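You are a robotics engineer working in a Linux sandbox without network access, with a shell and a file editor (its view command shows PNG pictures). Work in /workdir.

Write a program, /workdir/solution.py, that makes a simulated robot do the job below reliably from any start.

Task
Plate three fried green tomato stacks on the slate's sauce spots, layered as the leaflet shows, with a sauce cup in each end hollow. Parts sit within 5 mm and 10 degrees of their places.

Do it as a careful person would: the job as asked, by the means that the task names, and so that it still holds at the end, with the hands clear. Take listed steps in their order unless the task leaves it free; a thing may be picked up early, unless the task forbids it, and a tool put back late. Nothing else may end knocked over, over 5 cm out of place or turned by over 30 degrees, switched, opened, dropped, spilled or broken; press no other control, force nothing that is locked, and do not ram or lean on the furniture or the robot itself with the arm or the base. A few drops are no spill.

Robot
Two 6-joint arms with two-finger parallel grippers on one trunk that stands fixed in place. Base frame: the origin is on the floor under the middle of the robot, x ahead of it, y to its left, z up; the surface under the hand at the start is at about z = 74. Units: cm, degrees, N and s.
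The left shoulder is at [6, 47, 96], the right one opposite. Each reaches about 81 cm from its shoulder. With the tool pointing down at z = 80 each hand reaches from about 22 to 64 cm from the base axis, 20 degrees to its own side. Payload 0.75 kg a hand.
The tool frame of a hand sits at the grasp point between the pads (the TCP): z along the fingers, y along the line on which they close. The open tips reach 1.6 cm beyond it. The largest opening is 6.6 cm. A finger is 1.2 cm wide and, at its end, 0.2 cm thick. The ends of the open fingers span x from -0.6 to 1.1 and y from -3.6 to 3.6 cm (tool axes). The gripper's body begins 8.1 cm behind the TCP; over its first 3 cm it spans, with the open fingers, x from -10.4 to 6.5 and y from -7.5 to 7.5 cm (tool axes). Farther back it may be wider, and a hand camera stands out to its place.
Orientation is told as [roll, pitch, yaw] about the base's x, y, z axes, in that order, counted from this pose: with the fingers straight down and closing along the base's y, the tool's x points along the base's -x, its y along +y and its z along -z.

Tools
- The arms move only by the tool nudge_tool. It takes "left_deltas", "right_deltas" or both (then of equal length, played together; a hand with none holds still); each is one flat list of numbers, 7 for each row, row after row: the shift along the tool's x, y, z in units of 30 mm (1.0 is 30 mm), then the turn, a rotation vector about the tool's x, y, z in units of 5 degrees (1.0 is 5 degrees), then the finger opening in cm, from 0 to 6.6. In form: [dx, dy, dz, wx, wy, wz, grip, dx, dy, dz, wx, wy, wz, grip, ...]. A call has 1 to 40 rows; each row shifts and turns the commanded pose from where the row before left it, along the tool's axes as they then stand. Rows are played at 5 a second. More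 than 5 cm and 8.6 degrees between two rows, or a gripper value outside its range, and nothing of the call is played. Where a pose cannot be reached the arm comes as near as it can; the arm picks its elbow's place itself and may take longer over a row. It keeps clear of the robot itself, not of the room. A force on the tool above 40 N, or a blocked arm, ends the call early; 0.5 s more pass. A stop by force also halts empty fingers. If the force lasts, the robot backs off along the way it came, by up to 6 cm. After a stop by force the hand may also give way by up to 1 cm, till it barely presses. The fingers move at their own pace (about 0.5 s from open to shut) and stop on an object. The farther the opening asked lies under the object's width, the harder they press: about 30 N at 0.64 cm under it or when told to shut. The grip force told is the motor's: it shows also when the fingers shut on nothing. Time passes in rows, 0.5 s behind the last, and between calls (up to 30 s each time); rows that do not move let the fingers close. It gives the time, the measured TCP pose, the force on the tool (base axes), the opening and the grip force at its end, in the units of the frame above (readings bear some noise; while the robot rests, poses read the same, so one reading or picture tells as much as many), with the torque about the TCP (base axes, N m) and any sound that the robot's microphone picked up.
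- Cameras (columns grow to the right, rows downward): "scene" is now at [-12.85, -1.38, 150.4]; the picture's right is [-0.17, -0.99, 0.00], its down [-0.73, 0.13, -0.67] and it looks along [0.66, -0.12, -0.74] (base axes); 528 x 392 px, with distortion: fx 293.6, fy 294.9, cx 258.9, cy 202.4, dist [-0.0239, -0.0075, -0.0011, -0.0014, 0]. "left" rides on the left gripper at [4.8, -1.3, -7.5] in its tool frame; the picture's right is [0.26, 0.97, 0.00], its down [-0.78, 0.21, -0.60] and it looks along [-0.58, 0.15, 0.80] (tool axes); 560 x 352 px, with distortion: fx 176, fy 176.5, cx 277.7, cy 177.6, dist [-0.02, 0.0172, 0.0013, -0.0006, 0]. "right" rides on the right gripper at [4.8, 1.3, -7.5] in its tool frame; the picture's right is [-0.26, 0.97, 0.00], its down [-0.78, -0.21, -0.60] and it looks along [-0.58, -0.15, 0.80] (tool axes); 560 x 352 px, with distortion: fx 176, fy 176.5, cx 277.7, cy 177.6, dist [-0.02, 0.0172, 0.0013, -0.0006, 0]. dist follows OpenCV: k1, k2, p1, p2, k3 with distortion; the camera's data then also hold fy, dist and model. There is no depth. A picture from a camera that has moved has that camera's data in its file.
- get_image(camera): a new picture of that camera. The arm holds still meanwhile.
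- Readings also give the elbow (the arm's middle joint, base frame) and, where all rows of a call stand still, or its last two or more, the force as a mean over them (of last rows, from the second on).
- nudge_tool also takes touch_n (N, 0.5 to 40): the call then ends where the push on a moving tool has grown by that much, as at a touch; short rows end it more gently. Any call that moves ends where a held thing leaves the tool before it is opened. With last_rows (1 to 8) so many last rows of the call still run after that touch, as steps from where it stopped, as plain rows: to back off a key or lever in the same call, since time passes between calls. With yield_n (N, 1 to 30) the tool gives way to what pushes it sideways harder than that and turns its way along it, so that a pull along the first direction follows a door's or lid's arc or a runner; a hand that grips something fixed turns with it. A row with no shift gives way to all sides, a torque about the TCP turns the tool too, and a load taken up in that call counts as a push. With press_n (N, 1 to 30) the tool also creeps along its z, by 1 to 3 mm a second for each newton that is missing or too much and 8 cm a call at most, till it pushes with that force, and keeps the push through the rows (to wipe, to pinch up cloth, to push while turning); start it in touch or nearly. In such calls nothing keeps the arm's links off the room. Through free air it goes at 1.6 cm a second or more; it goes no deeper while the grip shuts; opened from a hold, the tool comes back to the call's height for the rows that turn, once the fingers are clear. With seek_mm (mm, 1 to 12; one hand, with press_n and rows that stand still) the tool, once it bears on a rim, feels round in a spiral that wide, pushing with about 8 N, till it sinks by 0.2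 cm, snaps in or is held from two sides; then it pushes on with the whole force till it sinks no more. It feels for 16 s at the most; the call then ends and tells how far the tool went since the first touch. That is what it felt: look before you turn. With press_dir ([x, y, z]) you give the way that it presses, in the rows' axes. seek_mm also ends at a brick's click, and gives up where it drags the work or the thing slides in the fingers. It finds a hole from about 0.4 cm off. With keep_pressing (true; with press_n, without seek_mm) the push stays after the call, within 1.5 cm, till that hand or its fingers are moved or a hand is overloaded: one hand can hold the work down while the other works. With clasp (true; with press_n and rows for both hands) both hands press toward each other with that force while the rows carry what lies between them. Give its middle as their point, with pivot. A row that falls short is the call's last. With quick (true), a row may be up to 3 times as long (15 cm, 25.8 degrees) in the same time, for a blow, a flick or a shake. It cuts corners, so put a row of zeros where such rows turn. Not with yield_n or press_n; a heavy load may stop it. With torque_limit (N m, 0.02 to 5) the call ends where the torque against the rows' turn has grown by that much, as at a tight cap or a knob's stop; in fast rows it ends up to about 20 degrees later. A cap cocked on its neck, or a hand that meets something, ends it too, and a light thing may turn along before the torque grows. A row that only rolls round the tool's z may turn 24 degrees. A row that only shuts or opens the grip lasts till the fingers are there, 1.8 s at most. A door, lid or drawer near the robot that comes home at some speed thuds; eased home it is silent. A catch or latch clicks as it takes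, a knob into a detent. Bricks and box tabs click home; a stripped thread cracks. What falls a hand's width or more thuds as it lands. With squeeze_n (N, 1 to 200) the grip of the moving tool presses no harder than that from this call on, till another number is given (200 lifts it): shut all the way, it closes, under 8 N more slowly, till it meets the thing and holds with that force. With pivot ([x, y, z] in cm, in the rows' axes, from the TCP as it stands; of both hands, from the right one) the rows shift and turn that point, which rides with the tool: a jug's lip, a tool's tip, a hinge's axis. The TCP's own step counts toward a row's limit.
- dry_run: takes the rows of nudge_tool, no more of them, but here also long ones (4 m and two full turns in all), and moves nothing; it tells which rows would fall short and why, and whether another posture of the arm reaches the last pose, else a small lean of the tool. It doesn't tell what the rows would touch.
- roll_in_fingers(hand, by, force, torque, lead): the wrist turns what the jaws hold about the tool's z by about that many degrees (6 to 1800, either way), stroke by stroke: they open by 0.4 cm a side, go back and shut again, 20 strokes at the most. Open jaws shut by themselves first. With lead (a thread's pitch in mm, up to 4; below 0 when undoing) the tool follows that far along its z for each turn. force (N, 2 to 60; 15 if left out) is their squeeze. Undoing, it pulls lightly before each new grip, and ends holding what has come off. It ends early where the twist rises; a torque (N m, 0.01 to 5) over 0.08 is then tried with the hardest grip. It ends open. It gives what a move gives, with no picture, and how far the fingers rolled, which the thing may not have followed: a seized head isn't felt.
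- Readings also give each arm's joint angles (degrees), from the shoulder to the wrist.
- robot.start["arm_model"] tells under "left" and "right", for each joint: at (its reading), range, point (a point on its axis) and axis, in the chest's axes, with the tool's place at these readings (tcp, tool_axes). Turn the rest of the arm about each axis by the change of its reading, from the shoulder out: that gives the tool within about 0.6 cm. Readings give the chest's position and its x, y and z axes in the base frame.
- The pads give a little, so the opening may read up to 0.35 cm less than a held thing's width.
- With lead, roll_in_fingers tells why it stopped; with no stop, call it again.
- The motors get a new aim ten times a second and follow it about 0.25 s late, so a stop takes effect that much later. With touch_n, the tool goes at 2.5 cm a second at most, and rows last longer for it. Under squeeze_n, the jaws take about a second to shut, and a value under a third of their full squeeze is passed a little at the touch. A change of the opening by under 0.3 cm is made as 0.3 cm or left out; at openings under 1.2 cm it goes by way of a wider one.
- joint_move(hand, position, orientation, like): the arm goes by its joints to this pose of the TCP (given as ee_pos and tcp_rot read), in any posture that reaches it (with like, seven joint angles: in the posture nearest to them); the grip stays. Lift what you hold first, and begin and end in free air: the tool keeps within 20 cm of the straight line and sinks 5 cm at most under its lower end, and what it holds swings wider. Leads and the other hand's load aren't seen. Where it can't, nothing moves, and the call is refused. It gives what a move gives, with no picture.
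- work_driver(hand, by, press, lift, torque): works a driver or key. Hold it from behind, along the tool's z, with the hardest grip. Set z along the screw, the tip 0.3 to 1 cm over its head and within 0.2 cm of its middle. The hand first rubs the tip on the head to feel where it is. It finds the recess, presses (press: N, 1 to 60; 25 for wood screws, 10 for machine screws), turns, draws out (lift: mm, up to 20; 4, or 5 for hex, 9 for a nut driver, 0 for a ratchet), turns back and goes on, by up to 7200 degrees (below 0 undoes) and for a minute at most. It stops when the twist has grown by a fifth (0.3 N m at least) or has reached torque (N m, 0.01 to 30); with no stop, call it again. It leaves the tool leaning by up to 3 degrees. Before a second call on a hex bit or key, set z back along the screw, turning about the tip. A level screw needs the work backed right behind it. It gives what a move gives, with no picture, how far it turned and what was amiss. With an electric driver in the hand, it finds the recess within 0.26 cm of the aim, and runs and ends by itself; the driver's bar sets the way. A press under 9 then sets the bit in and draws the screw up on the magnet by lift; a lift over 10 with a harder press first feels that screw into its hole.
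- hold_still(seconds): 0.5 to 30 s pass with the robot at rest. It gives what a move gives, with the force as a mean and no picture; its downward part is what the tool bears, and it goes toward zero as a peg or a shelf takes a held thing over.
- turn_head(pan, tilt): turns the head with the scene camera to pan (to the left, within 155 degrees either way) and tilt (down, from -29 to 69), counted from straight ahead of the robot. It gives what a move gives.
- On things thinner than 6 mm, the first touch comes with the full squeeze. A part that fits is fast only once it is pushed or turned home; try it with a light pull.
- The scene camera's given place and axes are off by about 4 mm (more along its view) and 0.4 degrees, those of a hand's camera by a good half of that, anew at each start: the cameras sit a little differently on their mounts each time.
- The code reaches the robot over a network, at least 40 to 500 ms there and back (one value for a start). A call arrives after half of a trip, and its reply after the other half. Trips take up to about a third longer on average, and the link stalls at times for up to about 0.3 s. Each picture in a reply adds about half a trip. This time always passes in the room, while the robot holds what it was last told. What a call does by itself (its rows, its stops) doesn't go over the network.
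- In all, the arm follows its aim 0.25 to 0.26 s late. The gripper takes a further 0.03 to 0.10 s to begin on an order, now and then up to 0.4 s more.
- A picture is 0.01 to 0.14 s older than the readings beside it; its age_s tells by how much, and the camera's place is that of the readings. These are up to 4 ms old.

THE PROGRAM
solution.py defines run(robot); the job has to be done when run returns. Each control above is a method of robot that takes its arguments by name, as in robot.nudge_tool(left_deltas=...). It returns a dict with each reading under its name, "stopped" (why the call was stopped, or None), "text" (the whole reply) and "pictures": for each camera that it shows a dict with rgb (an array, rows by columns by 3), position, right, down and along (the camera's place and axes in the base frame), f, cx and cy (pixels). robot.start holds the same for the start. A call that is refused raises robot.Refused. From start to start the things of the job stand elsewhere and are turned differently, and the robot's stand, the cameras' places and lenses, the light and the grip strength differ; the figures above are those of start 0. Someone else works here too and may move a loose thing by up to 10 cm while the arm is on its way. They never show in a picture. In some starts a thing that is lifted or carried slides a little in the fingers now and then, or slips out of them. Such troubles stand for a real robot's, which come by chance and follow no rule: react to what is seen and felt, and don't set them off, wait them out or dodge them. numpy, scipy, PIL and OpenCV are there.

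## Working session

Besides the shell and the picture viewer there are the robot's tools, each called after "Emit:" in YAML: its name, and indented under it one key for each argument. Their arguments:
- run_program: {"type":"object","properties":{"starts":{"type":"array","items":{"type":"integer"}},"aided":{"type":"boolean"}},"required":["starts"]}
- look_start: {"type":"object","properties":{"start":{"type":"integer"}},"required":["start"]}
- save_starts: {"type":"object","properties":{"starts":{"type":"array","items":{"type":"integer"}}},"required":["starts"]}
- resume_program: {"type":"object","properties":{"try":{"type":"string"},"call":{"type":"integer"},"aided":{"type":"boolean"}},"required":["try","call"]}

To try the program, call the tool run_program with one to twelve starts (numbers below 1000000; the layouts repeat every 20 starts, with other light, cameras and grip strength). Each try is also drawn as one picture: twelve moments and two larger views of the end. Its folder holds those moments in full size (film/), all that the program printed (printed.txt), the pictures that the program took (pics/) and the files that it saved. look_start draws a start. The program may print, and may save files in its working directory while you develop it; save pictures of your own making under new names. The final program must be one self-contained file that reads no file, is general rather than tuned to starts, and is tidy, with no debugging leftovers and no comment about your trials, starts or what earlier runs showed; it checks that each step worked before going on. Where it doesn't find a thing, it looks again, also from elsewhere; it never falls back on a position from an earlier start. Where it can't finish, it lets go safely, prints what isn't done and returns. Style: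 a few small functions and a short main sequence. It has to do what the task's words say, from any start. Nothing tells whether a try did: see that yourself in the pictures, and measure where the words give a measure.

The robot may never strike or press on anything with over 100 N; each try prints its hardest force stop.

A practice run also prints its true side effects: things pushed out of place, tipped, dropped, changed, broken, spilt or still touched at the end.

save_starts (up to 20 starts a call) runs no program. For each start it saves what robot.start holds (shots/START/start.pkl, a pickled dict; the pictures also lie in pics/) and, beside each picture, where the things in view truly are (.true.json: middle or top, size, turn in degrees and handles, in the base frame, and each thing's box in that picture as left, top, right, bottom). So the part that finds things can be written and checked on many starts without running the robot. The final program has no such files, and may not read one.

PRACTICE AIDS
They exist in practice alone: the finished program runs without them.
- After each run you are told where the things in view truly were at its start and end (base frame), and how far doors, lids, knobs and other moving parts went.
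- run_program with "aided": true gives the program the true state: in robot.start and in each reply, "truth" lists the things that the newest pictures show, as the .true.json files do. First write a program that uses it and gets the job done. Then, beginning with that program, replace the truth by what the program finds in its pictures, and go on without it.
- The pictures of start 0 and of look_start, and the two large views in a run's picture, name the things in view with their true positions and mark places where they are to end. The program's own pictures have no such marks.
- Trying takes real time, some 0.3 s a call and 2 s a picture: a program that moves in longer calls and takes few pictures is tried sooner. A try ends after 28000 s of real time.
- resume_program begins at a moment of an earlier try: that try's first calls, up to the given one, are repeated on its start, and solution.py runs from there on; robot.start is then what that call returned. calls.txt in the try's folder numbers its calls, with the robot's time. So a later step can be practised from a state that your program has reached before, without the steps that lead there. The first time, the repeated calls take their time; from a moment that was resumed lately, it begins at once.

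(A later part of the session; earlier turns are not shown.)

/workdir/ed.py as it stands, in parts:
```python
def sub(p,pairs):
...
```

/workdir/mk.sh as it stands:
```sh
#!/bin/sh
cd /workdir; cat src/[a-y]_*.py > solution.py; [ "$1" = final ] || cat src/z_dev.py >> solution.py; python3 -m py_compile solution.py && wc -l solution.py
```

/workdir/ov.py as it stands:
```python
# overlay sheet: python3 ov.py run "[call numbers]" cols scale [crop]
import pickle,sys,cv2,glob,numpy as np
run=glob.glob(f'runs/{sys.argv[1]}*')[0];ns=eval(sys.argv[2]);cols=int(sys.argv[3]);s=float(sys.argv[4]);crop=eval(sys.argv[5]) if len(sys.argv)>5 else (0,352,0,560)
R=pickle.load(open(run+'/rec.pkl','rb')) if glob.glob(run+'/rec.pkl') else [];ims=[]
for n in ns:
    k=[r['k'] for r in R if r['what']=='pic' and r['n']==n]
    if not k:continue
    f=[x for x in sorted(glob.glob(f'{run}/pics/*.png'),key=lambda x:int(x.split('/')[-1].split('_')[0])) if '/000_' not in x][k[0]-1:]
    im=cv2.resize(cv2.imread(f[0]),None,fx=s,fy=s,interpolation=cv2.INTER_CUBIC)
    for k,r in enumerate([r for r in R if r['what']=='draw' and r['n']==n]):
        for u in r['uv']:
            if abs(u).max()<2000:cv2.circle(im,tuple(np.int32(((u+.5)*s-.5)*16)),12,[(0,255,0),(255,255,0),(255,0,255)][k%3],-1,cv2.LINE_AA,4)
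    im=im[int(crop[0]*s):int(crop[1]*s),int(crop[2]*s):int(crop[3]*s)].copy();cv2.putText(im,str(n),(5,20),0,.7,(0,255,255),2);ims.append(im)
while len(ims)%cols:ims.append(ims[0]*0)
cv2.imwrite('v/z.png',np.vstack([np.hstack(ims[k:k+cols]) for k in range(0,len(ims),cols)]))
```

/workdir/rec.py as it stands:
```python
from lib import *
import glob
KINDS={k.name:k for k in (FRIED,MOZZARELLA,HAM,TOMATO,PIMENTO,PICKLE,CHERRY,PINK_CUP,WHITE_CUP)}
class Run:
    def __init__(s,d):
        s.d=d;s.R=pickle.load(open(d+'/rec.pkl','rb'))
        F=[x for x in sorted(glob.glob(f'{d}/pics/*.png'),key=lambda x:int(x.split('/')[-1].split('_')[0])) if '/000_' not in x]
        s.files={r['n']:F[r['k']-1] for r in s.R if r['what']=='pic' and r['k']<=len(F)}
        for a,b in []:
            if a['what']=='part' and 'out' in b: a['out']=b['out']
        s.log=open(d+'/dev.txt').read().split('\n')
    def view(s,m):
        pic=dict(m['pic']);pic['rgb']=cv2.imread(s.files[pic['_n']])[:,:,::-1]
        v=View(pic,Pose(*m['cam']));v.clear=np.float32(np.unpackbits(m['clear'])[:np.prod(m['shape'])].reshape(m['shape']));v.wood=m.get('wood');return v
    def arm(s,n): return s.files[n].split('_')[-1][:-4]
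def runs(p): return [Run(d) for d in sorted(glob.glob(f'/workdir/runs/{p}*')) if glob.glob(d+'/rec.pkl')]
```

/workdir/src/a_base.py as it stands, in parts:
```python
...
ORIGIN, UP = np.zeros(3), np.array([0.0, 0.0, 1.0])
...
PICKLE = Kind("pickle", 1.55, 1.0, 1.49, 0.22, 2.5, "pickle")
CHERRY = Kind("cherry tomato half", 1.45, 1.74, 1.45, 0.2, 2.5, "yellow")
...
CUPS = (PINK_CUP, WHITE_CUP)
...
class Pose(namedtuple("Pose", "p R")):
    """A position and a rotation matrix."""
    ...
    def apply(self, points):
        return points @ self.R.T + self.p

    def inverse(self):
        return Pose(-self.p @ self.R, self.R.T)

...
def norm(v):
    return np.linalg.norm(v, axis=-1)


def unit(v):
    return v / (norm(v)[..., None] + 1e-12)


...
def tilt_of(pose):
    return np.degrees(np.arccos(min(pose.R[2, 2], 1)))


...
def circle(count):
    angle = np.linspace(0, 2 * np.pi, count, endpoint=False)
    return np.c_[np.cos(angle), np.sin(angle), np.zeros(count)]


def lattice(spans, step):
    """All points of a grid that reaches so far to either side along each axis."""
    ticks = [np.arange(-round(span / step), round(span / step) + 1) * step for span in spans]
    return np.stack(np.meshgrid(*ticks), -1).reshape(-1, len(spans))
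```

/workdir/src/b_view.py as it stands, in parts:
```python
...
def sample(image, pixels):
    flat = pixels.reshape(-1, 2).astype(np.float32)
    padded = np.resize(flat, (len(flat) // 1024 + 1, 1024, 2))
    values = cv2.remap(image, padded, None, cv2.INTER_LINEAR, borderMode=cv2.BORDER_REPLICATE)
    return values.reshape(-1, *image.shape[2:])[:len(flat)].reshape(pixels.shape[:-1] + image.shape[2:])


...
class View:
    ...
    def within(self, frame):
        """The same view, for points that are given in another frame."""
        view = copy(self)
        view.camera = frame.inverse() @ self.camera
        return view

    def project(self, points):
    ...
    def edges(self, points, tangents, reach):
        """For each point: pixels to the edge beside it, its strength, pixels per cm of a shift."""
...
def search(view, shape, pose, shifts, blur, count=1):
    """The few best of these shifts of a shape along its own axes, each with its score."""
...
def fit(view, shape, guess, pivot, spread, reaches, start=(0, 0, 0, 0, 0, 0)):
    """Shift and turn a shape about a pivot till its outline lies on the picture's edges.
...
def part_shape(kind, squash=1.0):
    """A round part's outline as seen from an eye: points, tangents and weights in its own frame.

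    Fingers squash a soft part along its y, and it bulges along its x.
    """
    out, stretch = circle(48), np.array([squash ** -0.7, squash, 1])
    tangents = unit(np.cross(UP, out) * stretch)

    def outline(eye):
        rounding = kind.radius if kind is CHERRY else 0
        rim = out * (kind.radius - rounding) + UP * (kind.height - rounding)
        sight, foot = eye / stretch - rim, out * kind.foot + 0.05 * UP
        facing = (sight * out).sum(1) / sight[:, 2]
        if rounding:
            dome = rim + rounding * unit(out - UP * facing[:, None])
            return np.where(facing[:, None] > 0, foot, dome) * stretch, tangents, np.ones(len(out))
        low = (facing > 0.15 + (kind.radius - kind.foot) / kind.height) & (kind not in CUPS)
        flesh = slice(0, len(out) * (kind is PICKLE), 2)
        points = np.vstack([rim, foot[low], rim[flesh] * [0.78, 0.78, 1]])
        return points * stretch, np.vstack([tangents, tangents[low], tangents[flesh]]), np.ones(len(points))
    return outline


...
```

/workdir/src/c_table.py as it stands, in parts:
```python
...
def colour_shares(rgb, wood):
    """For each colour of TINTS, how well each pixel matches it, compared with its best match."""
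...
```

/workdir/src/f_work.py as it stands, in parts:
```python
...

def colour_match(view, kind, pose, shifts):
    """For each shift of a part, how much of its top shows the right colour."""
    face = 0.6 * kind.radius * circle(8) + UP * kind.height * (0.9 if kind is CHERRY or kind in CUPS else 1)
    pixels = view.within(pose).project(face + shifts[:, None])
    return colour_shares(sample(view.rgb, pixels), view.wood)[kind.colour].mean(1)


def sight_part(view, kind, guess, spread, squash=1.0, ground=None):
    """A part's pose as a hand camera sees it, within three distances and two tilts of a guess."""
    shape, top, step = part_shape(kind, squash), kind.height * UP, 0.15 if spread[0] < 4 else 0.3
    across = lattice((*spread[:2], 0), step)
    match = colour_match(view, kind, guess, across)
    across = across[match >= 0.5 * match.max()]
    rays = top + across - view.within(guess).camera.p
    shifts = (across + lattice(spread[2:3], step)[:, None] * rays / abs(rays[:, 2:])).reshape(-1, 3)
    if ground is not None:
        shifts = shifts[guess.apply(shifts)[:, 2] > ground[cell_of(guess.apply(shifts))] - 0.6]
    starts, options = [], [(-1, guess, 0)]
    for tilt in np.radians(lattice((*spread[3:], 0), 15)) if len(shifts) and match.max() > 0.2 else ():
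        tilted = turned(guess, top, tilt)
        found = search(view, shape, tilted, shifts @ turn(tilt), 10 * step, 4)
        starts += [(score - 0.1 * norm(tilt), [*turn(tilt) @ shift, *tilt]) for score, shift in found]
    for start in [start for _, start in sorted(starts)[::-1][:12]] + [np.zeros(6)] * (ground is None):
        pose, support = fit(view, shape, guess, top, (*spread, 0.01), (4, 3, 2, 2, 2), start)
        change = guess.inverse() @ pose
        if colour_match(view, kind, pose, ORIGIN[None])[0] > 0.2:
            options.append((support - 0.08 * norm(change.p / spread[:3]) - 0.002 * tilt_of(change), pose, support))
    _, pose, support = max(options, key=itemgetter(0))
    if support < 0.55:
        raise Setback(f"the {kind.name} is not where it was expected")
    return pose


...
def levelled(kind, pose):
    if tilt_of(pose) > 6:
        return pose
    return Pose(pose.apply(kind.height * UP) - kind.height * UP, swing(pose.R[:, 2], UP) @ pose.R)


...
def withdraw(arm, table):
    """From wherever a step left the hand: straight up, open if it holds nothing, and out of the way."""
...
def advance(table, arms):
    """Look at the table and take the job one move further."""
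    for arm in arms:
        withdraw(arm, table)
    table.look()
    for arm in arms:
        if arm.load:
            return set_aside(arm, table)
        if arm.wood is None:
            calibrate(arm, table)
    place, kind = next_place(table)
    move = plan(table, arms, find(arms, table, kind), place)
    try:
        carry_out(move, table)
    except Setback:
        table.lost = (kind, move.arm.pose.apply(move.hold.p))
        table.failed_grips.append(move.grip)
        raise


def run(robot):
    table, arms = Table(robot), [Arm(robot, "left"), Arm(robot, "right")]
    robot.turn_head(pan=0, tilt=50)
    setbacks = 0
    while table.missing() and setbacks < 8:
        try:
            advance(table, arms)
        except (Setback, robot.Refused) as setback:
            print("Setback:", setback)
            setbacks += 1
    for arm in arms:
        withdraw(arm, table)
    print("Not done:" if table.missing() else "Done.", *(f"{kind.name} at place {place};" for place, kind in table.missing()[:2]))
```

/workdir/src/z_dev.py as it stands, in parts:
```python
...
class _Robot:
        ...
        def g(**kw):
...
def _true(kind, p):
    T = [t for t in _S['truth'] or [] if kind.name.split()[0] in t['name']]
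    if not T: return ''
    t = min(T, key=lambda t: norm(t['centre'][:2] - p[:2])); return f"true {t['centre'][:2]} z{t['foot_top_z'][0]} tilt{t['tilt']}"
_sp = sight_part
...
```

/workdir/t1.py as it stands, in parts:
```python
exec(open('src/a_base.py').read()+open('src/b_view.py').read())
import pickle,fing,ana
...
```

```bash
cd /workdir && python3 ov.py 014_start0 "[358,369,394,396,424,448,450,452,454]" 3 2 "(130,330,190,380)" && cat lib.py
```

```text
import glob as _g
exec(''.join(open(f).read() for f in sorted(_g.glob('/workdir/src/[a-y]_*.py'))))
import pickle,json,time,sys
np.set_printoptions(precision=2,suppress=True,linewidth=200)
class Fake:
    def __init__(s,pic): s.pic=pic
    def get_image(s,camera): return {'pictures':{'scene':s.pic}}
def drawmap(t,pic,s=1):
    v=View(pic,camera_pose(pic));im=np.uint8(from_above(v,v.rgb,75.3)[:,:,::-1]).copy()
    h=cv2.applyColorMap(np.uint8(np.clip((t.heights()-74)*50,0,255)),cv2.COLORMAP_JET);h[t.bare&(t.heights()==74)]=255
    for p in t.loose:
        c=cell_of(p.pose.p);cv2.circle(im,(int(c[1]),int(c[0])),int(p.kind.radius/CELL)+2,(0,0,0),1)
    return cv2.resize(np.hstack([im[::-1,::-1],h[::-1,::-1]]),None,fx=s,fy=s)
DBG=[]
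```

View /workdir/v/z.png

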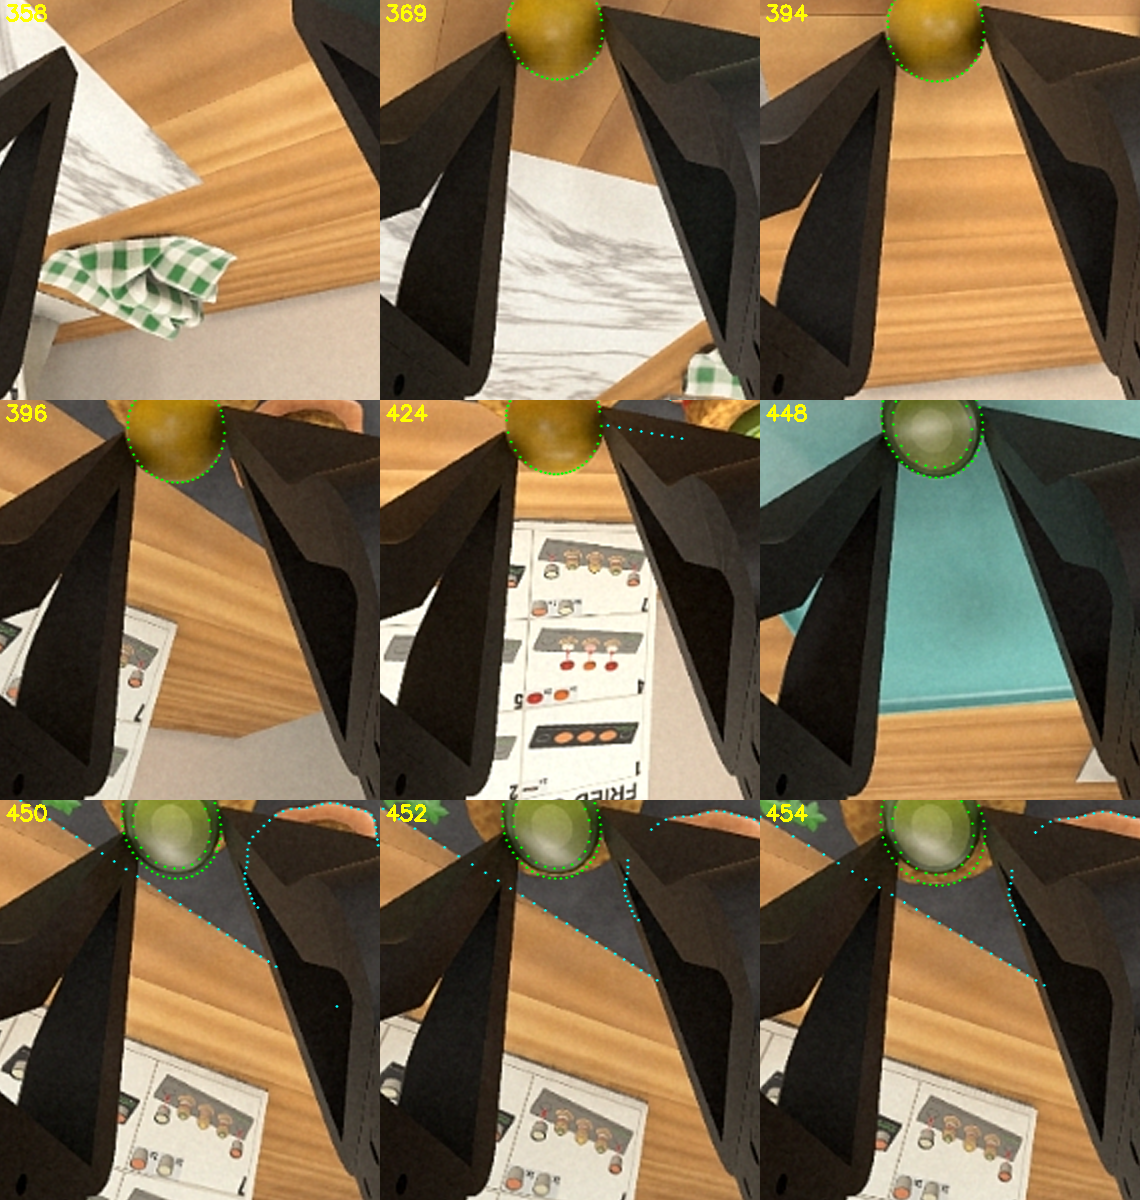

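```bash
cd /workdir && python3 ov.py 014_start0 "[442,444,448,450,452,454,456,459,369]" 3 4 "(80,185,220,330)"
```

```text
(no output)
```

View /workdir/v/z.png

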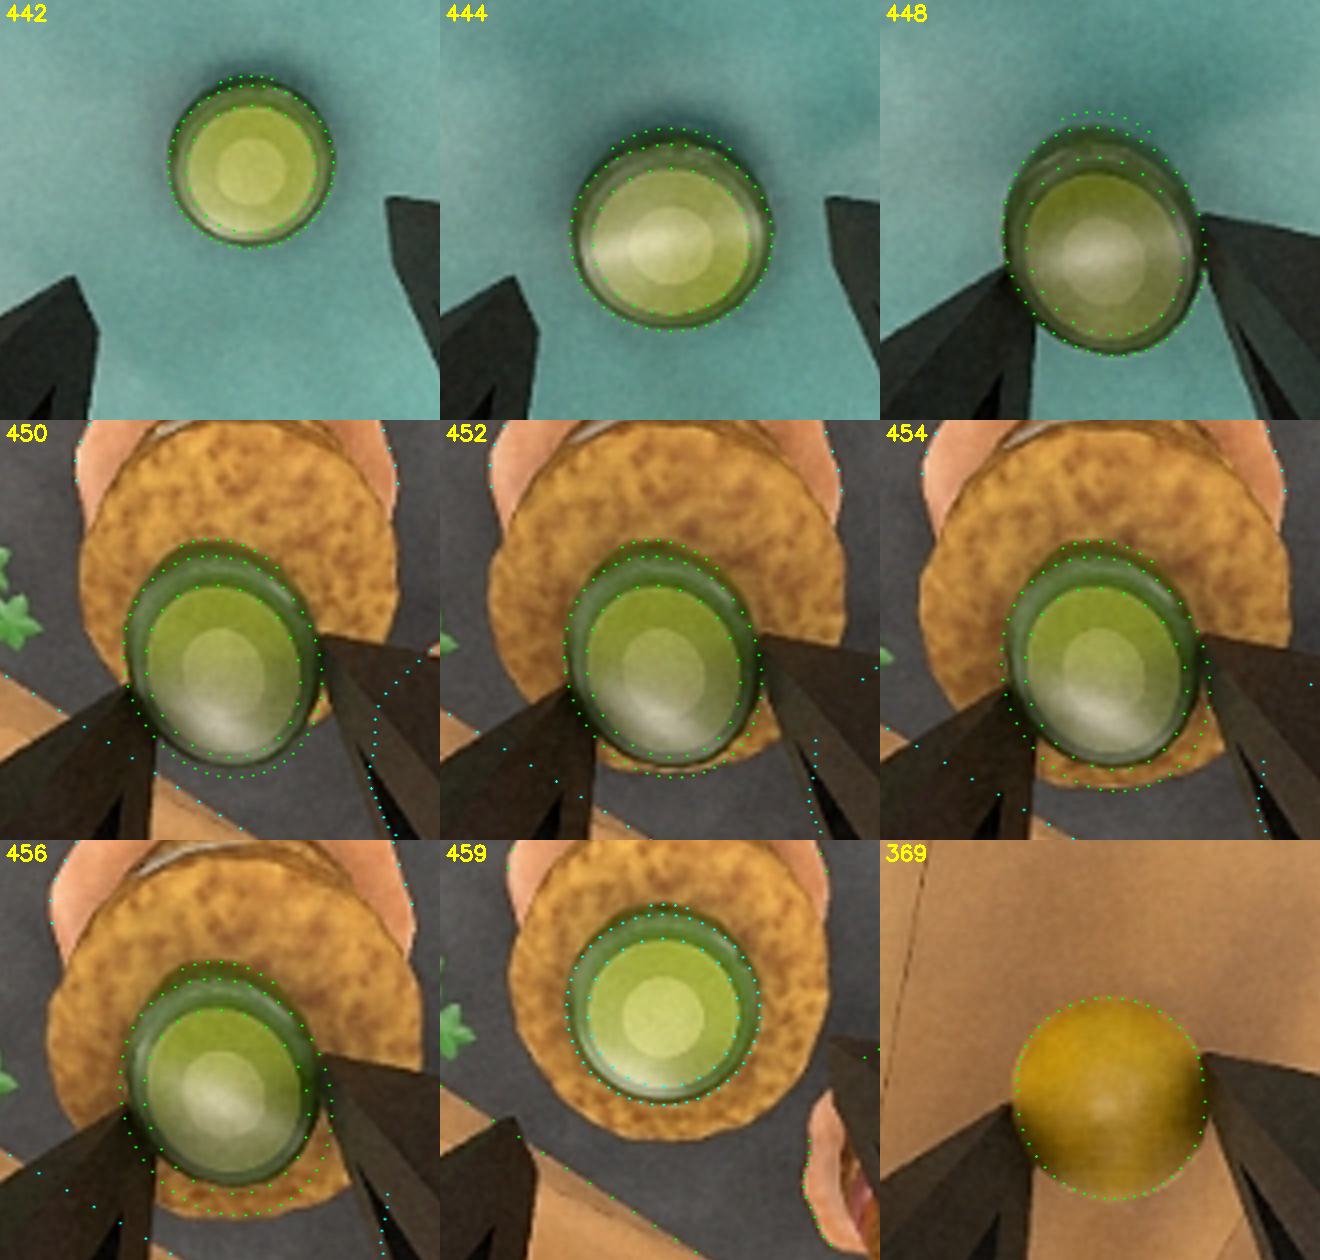

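```bash
cd /workdir && cat > s1.py <<'E'
from rec import *
from collections import defaultdict
from scipy.optimize import minimize
def shape2(kind,sx,sy):
    out=circle(48);st=np.array([sx,sy,1]);tang=unit(np.cross(UP,out)*st)
    def outline(eye):
        rounding = kind.radius if kind is CHERRY else 0
        rim = out * (kind.radius - rounding) + UP * (kind.height - rounding)
        sight, foot = eye / st - rim, out * kind.foot + 0.05 * UP
        facing = (sight * out).sum(1) / sight[:, 2]
        if rounding:
            dome = rim + rounding * unit(out - UP * facing[:, None])
            return np.where(facing[:, None] > 0, foot, dome) * st, tang, np.ones(len(out))
        low = (facing > 0.15 + (kind.radius - kind.foot) / kind.height) & (kind not in CUPS)
        flesh = slice(0, len(out) * (kind is PICKLE), 2)
        points = np.vstack([rim, foot[low], rim[flesh] * [0.78, 0.78, 1]])
        return points * st, np.vstack([tang, tang[low], tang[flesh]]), np.ones(len(points))
    return outline
D=defaultdict(list)
for run in runs('014')+runs('012'):
    last=None
    for r in run.R:
        if r['what']=='part' and r['a'] and r.get('truth'):
            k=KINDS[r['kind']];n=r['view']['pic']['_n'];g=Pose(*r['pose']);sq=r['a'][0]
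            if k in CUPS or (last and n-last[0]<12 and last[1] is k and last[2]>=2): continue
            last=(n,k,last[2]+1 if last and n-last[0]<12 else 1)
            T=[t for t in r['truth'] if k.name.split()[0] in t['name']]
            if not T: continue
            t=min(T,key=lambda t:norm(np.r_[t['centre'][:2],t['foot_top_z'][0]]-g.p))
            z=(t['foot_top_z'][0]+t['foot_top_z'][1]-k.height)/2
            v=run.view(r['view']);best=[]
            for e in (0,.15,.3,.45,.6,.75):
                sh=shape2(k,sq**-e,sq)
                s=search(v,sh,g,lattice((.5,0,.3),.1),1.2,3);o=[]
                for _,x in s:
                    p,sup=fit(v,sh,g,k.height*UP,(.9,.1,.6,1,3,.01),(3,2,2,2),np.r_[x,0,0,0])
                    X,Tn,w=sh(p.inverse().apply(v.camera.p));m,st,_=v.edges(p.apply(X),Tn@p.R.T,2)
                    o.append((round(float((st*np.exp(-m**2/.5)).sum()/len(X)),2),round(10*(p.p[2]-z),1)))
                best.append(max(o))
            D[k.name].append((sq,[b[0] for b in best],[b[1] for b in best]))
for k,d in D.items():
    print(k,len(d),'sq',np.mean([x[0] for x in d]).round(2),'score',np.mean([x[1] for x in d],0),'dz',np.mean([x[2] for x in d],0),'sd',np.std([x[2] for x in d],0))
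E
python3 s1.py
```

```text
fried tomato 62 sq 0.97 score [0.41 0.42 0.42 0.43 0.43 0.43] dz [-1.59 -1.74 -1.87 -2.07 -2.23 -2.4 ] sd [0.72 0.72 0.77 0.72 0.74 0.71]
mozzarella 27 sq 0.98 score [0.57 0.57 0.56 0.56 0.55 0.55] dz [-1.8  -1.89 -1.96 -2.05 -2.16 -2.25] sd [1.47 1.5  1.45 1.49 1.5  1.51]
ham 13 sq 0.99 score [0.56 0.56 0.56 0.57 0.57 0.57] dz [-1.65 -1.7  -1.74 -1.82 -1.87 -1.95] sd [0.57 0.6  0.6  0.58 0.62 0.64]
red tomato 21 sq 0.9 score [0.58 0.59 0.59 0.57 0.55 0.51] dz [-1.46 -1.94 -2.39 -2.67 -2.93 -3.26] sd [1.07 0.92 1.   0.89 1.08 1.25]
pimento cheese 11 sq 0.99 score [0.52 0.52 0.53 0.53 0.53 0.53] dz [-0.73 -0.74 -0.78 -0.83 -0.87 -0.91] sd [0.76 0.76 0.79 0.79 0.8  0.83]
pickle 17 sq 0.92 score [0.47 0.48 0.48 0.48 0.48 0.47] dz [-1.45 -2.02 -2.61 -3.13 -3.52 -3.74] sd [1.16 1.14 1.11 1.21 1.27 1.49]
cherry tomato half 10 sq 0.96 score [0.54 0.55 0.55 0.55 0.55 0.55] dz [-0.54 -0.76 -0.93 -1.11 -1.27 -1.5 ] sd [1.05 1.07 1.09 1.13 1.16 1.19]
```

```bash
cd /workdir && cat > s2.py <<'E'
from rec import *
from collections import defaultdict
D=defaultdict(list);C=defaultdict(list)
for run in runs('014'):
    for r in run.R:
        if r['what']=='part' and r.get('truth') and 'out' in r:
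            k=KINDS[r['kind']];p=Pose(*r['out']);v=run.view(r['view'])
            face = np.vstack([f * k.radius * circle(8) for f in (.35,.65)]) + UP * k.height * (0.9 if k is CHERRY or k in CUPS else 1)
            sh=colour_shares(sample(v.rgb,v.project(p.apply(face))),v.wood)[k.colour]
            C[k.name,bool(r['a'])].append((sh[8:].mean(),np.sort(sh)[-5:].mean()))
            T=[t for t in r['truth'] if k.name.split()[0] in t['name']]
            if not T or r['a']: continue
            t=min(T,key=lambda t:norm(np.r_[t['centre'][:2],t['foot_top_z'][0]]-p.p))
            z=(t['foot_top_z'][0]+t['foot_top_z'][1]-k.height)/2
            D[k.name,r['spread'][0],r['spread'][2]].append(10*(p.p[2]-z))
for k,d in sorted(D.items()): print(k,len(d),np.mean(d).round(1),np.std(d).round(1))
for k,d in sorted(C.items()): print(k,len(d),np.min(d,0),np.mean(d,0))
E
python3 s2.py
```

```text
('cherry tomato half', 0.9, 0.15) 2 -0.6 0.1
('cherry tomato half', 0.9, 0.3) 6 -0.8 0.5
('cherry tomato half', 2.5, 0.6) 6 -1.6 0.4
('cherry tomato half', 6, np.float64(1.1499999999999986)) 3 -2.7 0.4
('fried tomato', 0.9, 0.15) 12 -1.0 0.2
('fried tomato', 0.9, 0.3) 14 -1.7 0.4
('fried tomato', 2.5, 0.6) 14 -1.6 0.5
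('ham', 0.9, 0.15) 2 -1.0 0.1
('ham', 0.9, 0.3) 3 -1.5 0.5
('ham', 2.5, 0.6) 3 -1.4 0.2
('mozzarella', 0.9, 0.15) 4 -1.3 0.3
('mozzarella', 0.9, 0.3) 5 -1.7 0.7
('mozzarella', 2.5, 0.6) 5 -1.5 0.6
('pickle', 0.9, 0.15) 4 -0.9 0.4
('pickle', 0.9, 0.3) 5 -1.1 0.8
('pickle', 2.5, 0.6) 5 -0.5 0.9
('pimento cheese', 0.9, 0.15) 2 -0.4 0.3
('pimento cheese', 0.9, 0.3) 3 -0.8 0.6
('pimento cheese', 2.5, 0.6) 3 -0.7 0.4
('pink sauce cup', 0.9, 0.15) 1 -1.2 0.0
('pink sauce cup', 0.9, 0.3) 1 -1.7 0.0
('pink sauce cup', 2.5, 0.6) 1 -1.6 0.0
('red tomato', 0.9, 0.15) 4 -1.2 0.3
('red tomato', 0.9, 0.3) 5 -1.9 0.5
('red tomato', 2.5, 0.6) 5 -1.7 0.7
('cherry tomato half', False) 17 [0.28 0.98] [0.49 1.  ]
('cherry tomato half', True) 11 [0.1 1. ] [0.23 1.  ]
('fried tomato', False) 40 [0.94 1.  ] [1. 1.]
('fried tomato', True) 51 [0.9 1. ] [0.99 1.  ]
('ham', False) 8 [1. 1.] [1. 1.]
('ham', True) 9 [1. 1.] [1. 1.]
('mozzarella', False) 14 [1. 1.] [1. 1.]
('mozzarella', True) 17 [1. 1.] [1. 1.]
('pickle', False) 14 [0.52 0.82] [0.82 0.99]
('pickle', True) 18 [0.3  0.48] [0.7  0.95]
('pimento cheese', False) 8 [0.61 1.  ] [0.88 1.  ]
('pimento cheese', True) 9 [0.56 1.  ] [0.8 1. ]
('pink sauce cup', False) 8 [0.42 0.9 ] [0.91 0.99]
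('pink sauce cup', True) 9 [0.88 1.  ] [0.97 1.  ]
('red tomato', False) 14 [0.63 1.  ] [0.84 1.  ]
('red tomato', True) 17 [0.63 1.  ] [0.83 1.  ]
('white sauce cup', False) 6 [1. 1.] [1. 1.]
('white sauce cup', True) 8 [1. 1.] [1. 1.]
```

```bash
cd /workdir && cat ed.py && cat > s3.py <<'E'
from rec import *
from collections import defaultdict
C=defaultdict(list);cols=['fried','white','ham','red','orange','pickle','yellow','pink']
for run in runs('014'):
    for r in run.R:
        if r['what']=='part' and 'out' in r and not r['a']:
            k=KINDS[r['kind']];p=Pose(*r['out']);v=run.view(r['view'])
            face = np.vstack([f * k.radius * circle(8) for f in (.35,.65)]) + UP * k.height * (0.9 if k is CHERRY or k in CUPS else 1)
            S=colour_shares(sample(v.rgb,v.project(p.apply(face))),v.wood)
            C[k.name].append([np.sort(S[c])[-8:].mean() for c in cols])
print(cols)
for k,d in sorted(C.items()): print(k[:8],'own min',np.min(d,0)[cols.index(KINDS[k].colour)].round(2),'max',np.max(d,0))
E
python3 s3.py
```

```text
def sub(p,pairs):
    p='/workdir/src/'+p;s=open(p).read()
    for a,b in pairs:
        if isinstance(a,tuple):
            i=s.index(a[0]);j=s.index(a[1],i) if a[1] else len(s);s=s[:i]+b+s[j:]
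        else:
            assert a in s,(p,a);s=s.replace(a,b)
    open(p,'w').write(s)
['fried', 'white', 'ham', 'red', 'orange', 'pickle', 'yellow', 'pink']
cherry t own min 0.88 max [0.43 0.   0.   0.02 0.01 0.13 1.   0.01]
fried to own min 1.0 max [1.   0.   0.   0.01 0.34 0.01 0.16 0.  ]
ham own min 1.0 max [0.   0.   1.   0.01 0.   0.   0.   0.07]
mozzarel own min 1.0 max [0. 1. 0. 0. 0. 0. 0. 0.]
pickle own min 0.53 max [0.01 1.   0.   0.   0.   1.   0.53 0.01]
pimento  own min 0.94 max [0.09 0.   0.02 0.64 1.   0.   0.02 0.81]
pink sau own min 0.75 max [0.   1.   0.37 0.   0.   0.   0.   1.  ]
red toma own min 1.0 max [0.   0.19 1.   1.   0.01 0.   0.   0.23]
white sa own min 1.0 max [0. 1. 0. 0. 0. 0. 0. 0.]
```

```bash
cd /workdir && cat > /tmp/e.py <<'E'
import sys; sys.path.insert(0,'/workdir')
from ed import sub
sub('b_view.py',[
("Fingers squash a soft part along its y, and it bulges along its x.","Fingers squash a soft part along its y."),
("np.array([squash ** -0.7, squash, 1])","np.array([1, squash, 1])")])
sub('f_work.py',[
(("def colour_match","def sight_part"),'''def colour_match(view, kind, pose, shifts):
    """For each shift of a part, how well its top shows the right colour; half of it may be under a sheen."""
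    face = kind.radius * np.vstack([0.35 * circle(8), 0.65 * circle(8)]) + 0.95 * kind.height * UP
    pixels = view.within(pose).project(face + shifts[:, None])
    return np.sort(colour_shares(sample(view.rgb, pixels), view.wood)[kind.colour])[:, 8:].mean(1)


'''),
('''    across = lattice((*spread[:2], 0), step)
    match = colour_match(view, kind, guess, across)
    across = across[match >= 0.5 * match.max()]
''','''    across, least_match = lattice((*spread[:2], 0), step), 0.25 * (spread[0] > 1)
    across = across[colour_match(view, kind, guess, across) >= least_match]
'''),
(" if len(shifts) and match.max() > 0.2 else ()"," if len(shifts) else ()"),
("ORIGIN[None])[0] > 0.2:","ORIGIN[None])[0] >= least_match:"),
("    if tilt_of(pose) > 6:\n","    if 2 * kind.radius * np.radians(tilt_of(pose)) > 0.6:\n"),
(('    setbacks = 0\n','    for arm in arms:\n        withdraw(arm, table)\n    print('),'''    fruitless = 0
    while table.missing() and fruitless < 12:
        missing = table.missing()
        try:
            advance(table, arms)
        except (Setback, robot.Refused) as setback:
            print("Setback:", setback)
        fruitless = fruitless + 1 if table.missing() == missing else 0
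'''),
])
E
python3 /tmp/e.py && ./mk.sh && cat > r1.py <<'E'
from rec import *
from collections import defaultdict
D=defaultdict(list);t0=time.time();N=0
for run in runs(sys.argv[1]):
    for r in run.R:
        if r['what']=='part':
            v=run.view(r['view']);k=KINDS[r['kind']];n=r['view']['pic']['_n'];N+=1
            try:p=sight_part(v,k,Pose(*r['pose']),r['spread'],*r['a'],**r['k'])
            except Setback:print(run.d[-2:],n,k.name,'FAIL','out' in r);continue
            if 'out' not in r or norm(p.p-r['out'][0])>.2:print(run.d[-2:],n,k.name,bool(r['a']),p.p-r['pose'][0],r['out'][0]-r['pose'][0] if 'out' in r else None)
print(N,(time.time()-t0)/N)
E
python3 r1.py 014
```

```text
1231 solution.py
t0 178 red tomato True [0.03 0.1  0.05] [ 0.11  0.35 -0.19]
t0 180 red tomato True [0.04 0.06 0.08] [ 0.23  0.28 -0.2 ]
t0 182 red tomato True [0.06 0.06 0.07] [ 0.24  0.28 -0.18]
t0 184 red tomato True [0.06 0.07 0.06] [ 0.24  0.28 -0.17]
t0 224 red tomato True [-0.03 -0.06 -0.09] [ 0.04  0.06 -0.37]
t0 226 red tomato True [-0.1  -0.05 -0.05] [-0.    0.02 -0.32]
t0 228 red tomato True [-0.09 -0.06 -0.06] [ 0.01  0.02 -0.32]
t0 230 red tomato True [-0.09 -0.05 -0.05] [ 0.02  0.03 -0.36]
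t0 330 pickle True [ 0.   -0.06 -0.07] [ 0.16 -0.33 -0.43]
t0 332 pickle True [ 0.05  0.02 -0.07] [ 0.24  0.25 -0.4 ]
t0 334 pickle True [ 0.04  0.01 -0.03] [ 0.24  0.25 -0.36]
t0 337 pickle True [ 0.04  0.03 -0.06] [ 0.24  0.27 -0.38]
t0 369 cherry tomato half True [-0.03  0.02 -0.1 ] None
t0 396 cherry tomato half True [-0.01  0.01 -0.  ] None
t0 448 pickle True [-0.24 -0.03 -0.11] [-0.2  -0.01 -0.37]
t0 450 pickle True [-0.17 -0.2  -0.33] [-0.02 -0.1  -0.52]
t0 452 pickle True [-0.15 -0.18 -0.28] [ 0.   -0.07 -0.57]
t0 454 pickle True [-0.15 -0.17 -0.3 ] [-0.14 -0.1  -0.01]
t0 456 pickle True [-0.16 -0.19 -0.3 ] [-0.18 -0.12  0.15]
t2 28 fried tomato True [0.   0.   0.05] [ 0.07 -0.1  -0.14]
t2 47 fried tomato True [ 0.06 -0.06 -0.24] [-0.06  0.14 -0.06]
t2 191 red tomato True [ 0.08 -0.06 -0.06] [ 0.32 -0.14 -0.25]
t2 207 red tomato True [-0.02  0.04  0.01] [ 0.13 -0.12 -0.16]
t2 209 red tomato True [-0.04  0.    0.  ] [ 0.17  0.07 -0.17]
t2 211 red tomato True [-0.03  0.   -0.01] [ 0.17  0.08 -0.16]
t2 213 red tomato True [-0.03  0.   -0.01] [ 0.17  0.07 -0.16]
t2 446 pickle True [ 0.1  -0.07 -0.07] [ 0.29 -0.15 -0.3 ]
t2 448 pickle True [ 0.1   0.08 -0.08] [ 0.22  0.24 -0.28]
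t2 457 pickle True [ 0.13  0.13 -0.15] [ 0.24  0.28 -0.32]
280 0.0550566451890128
```

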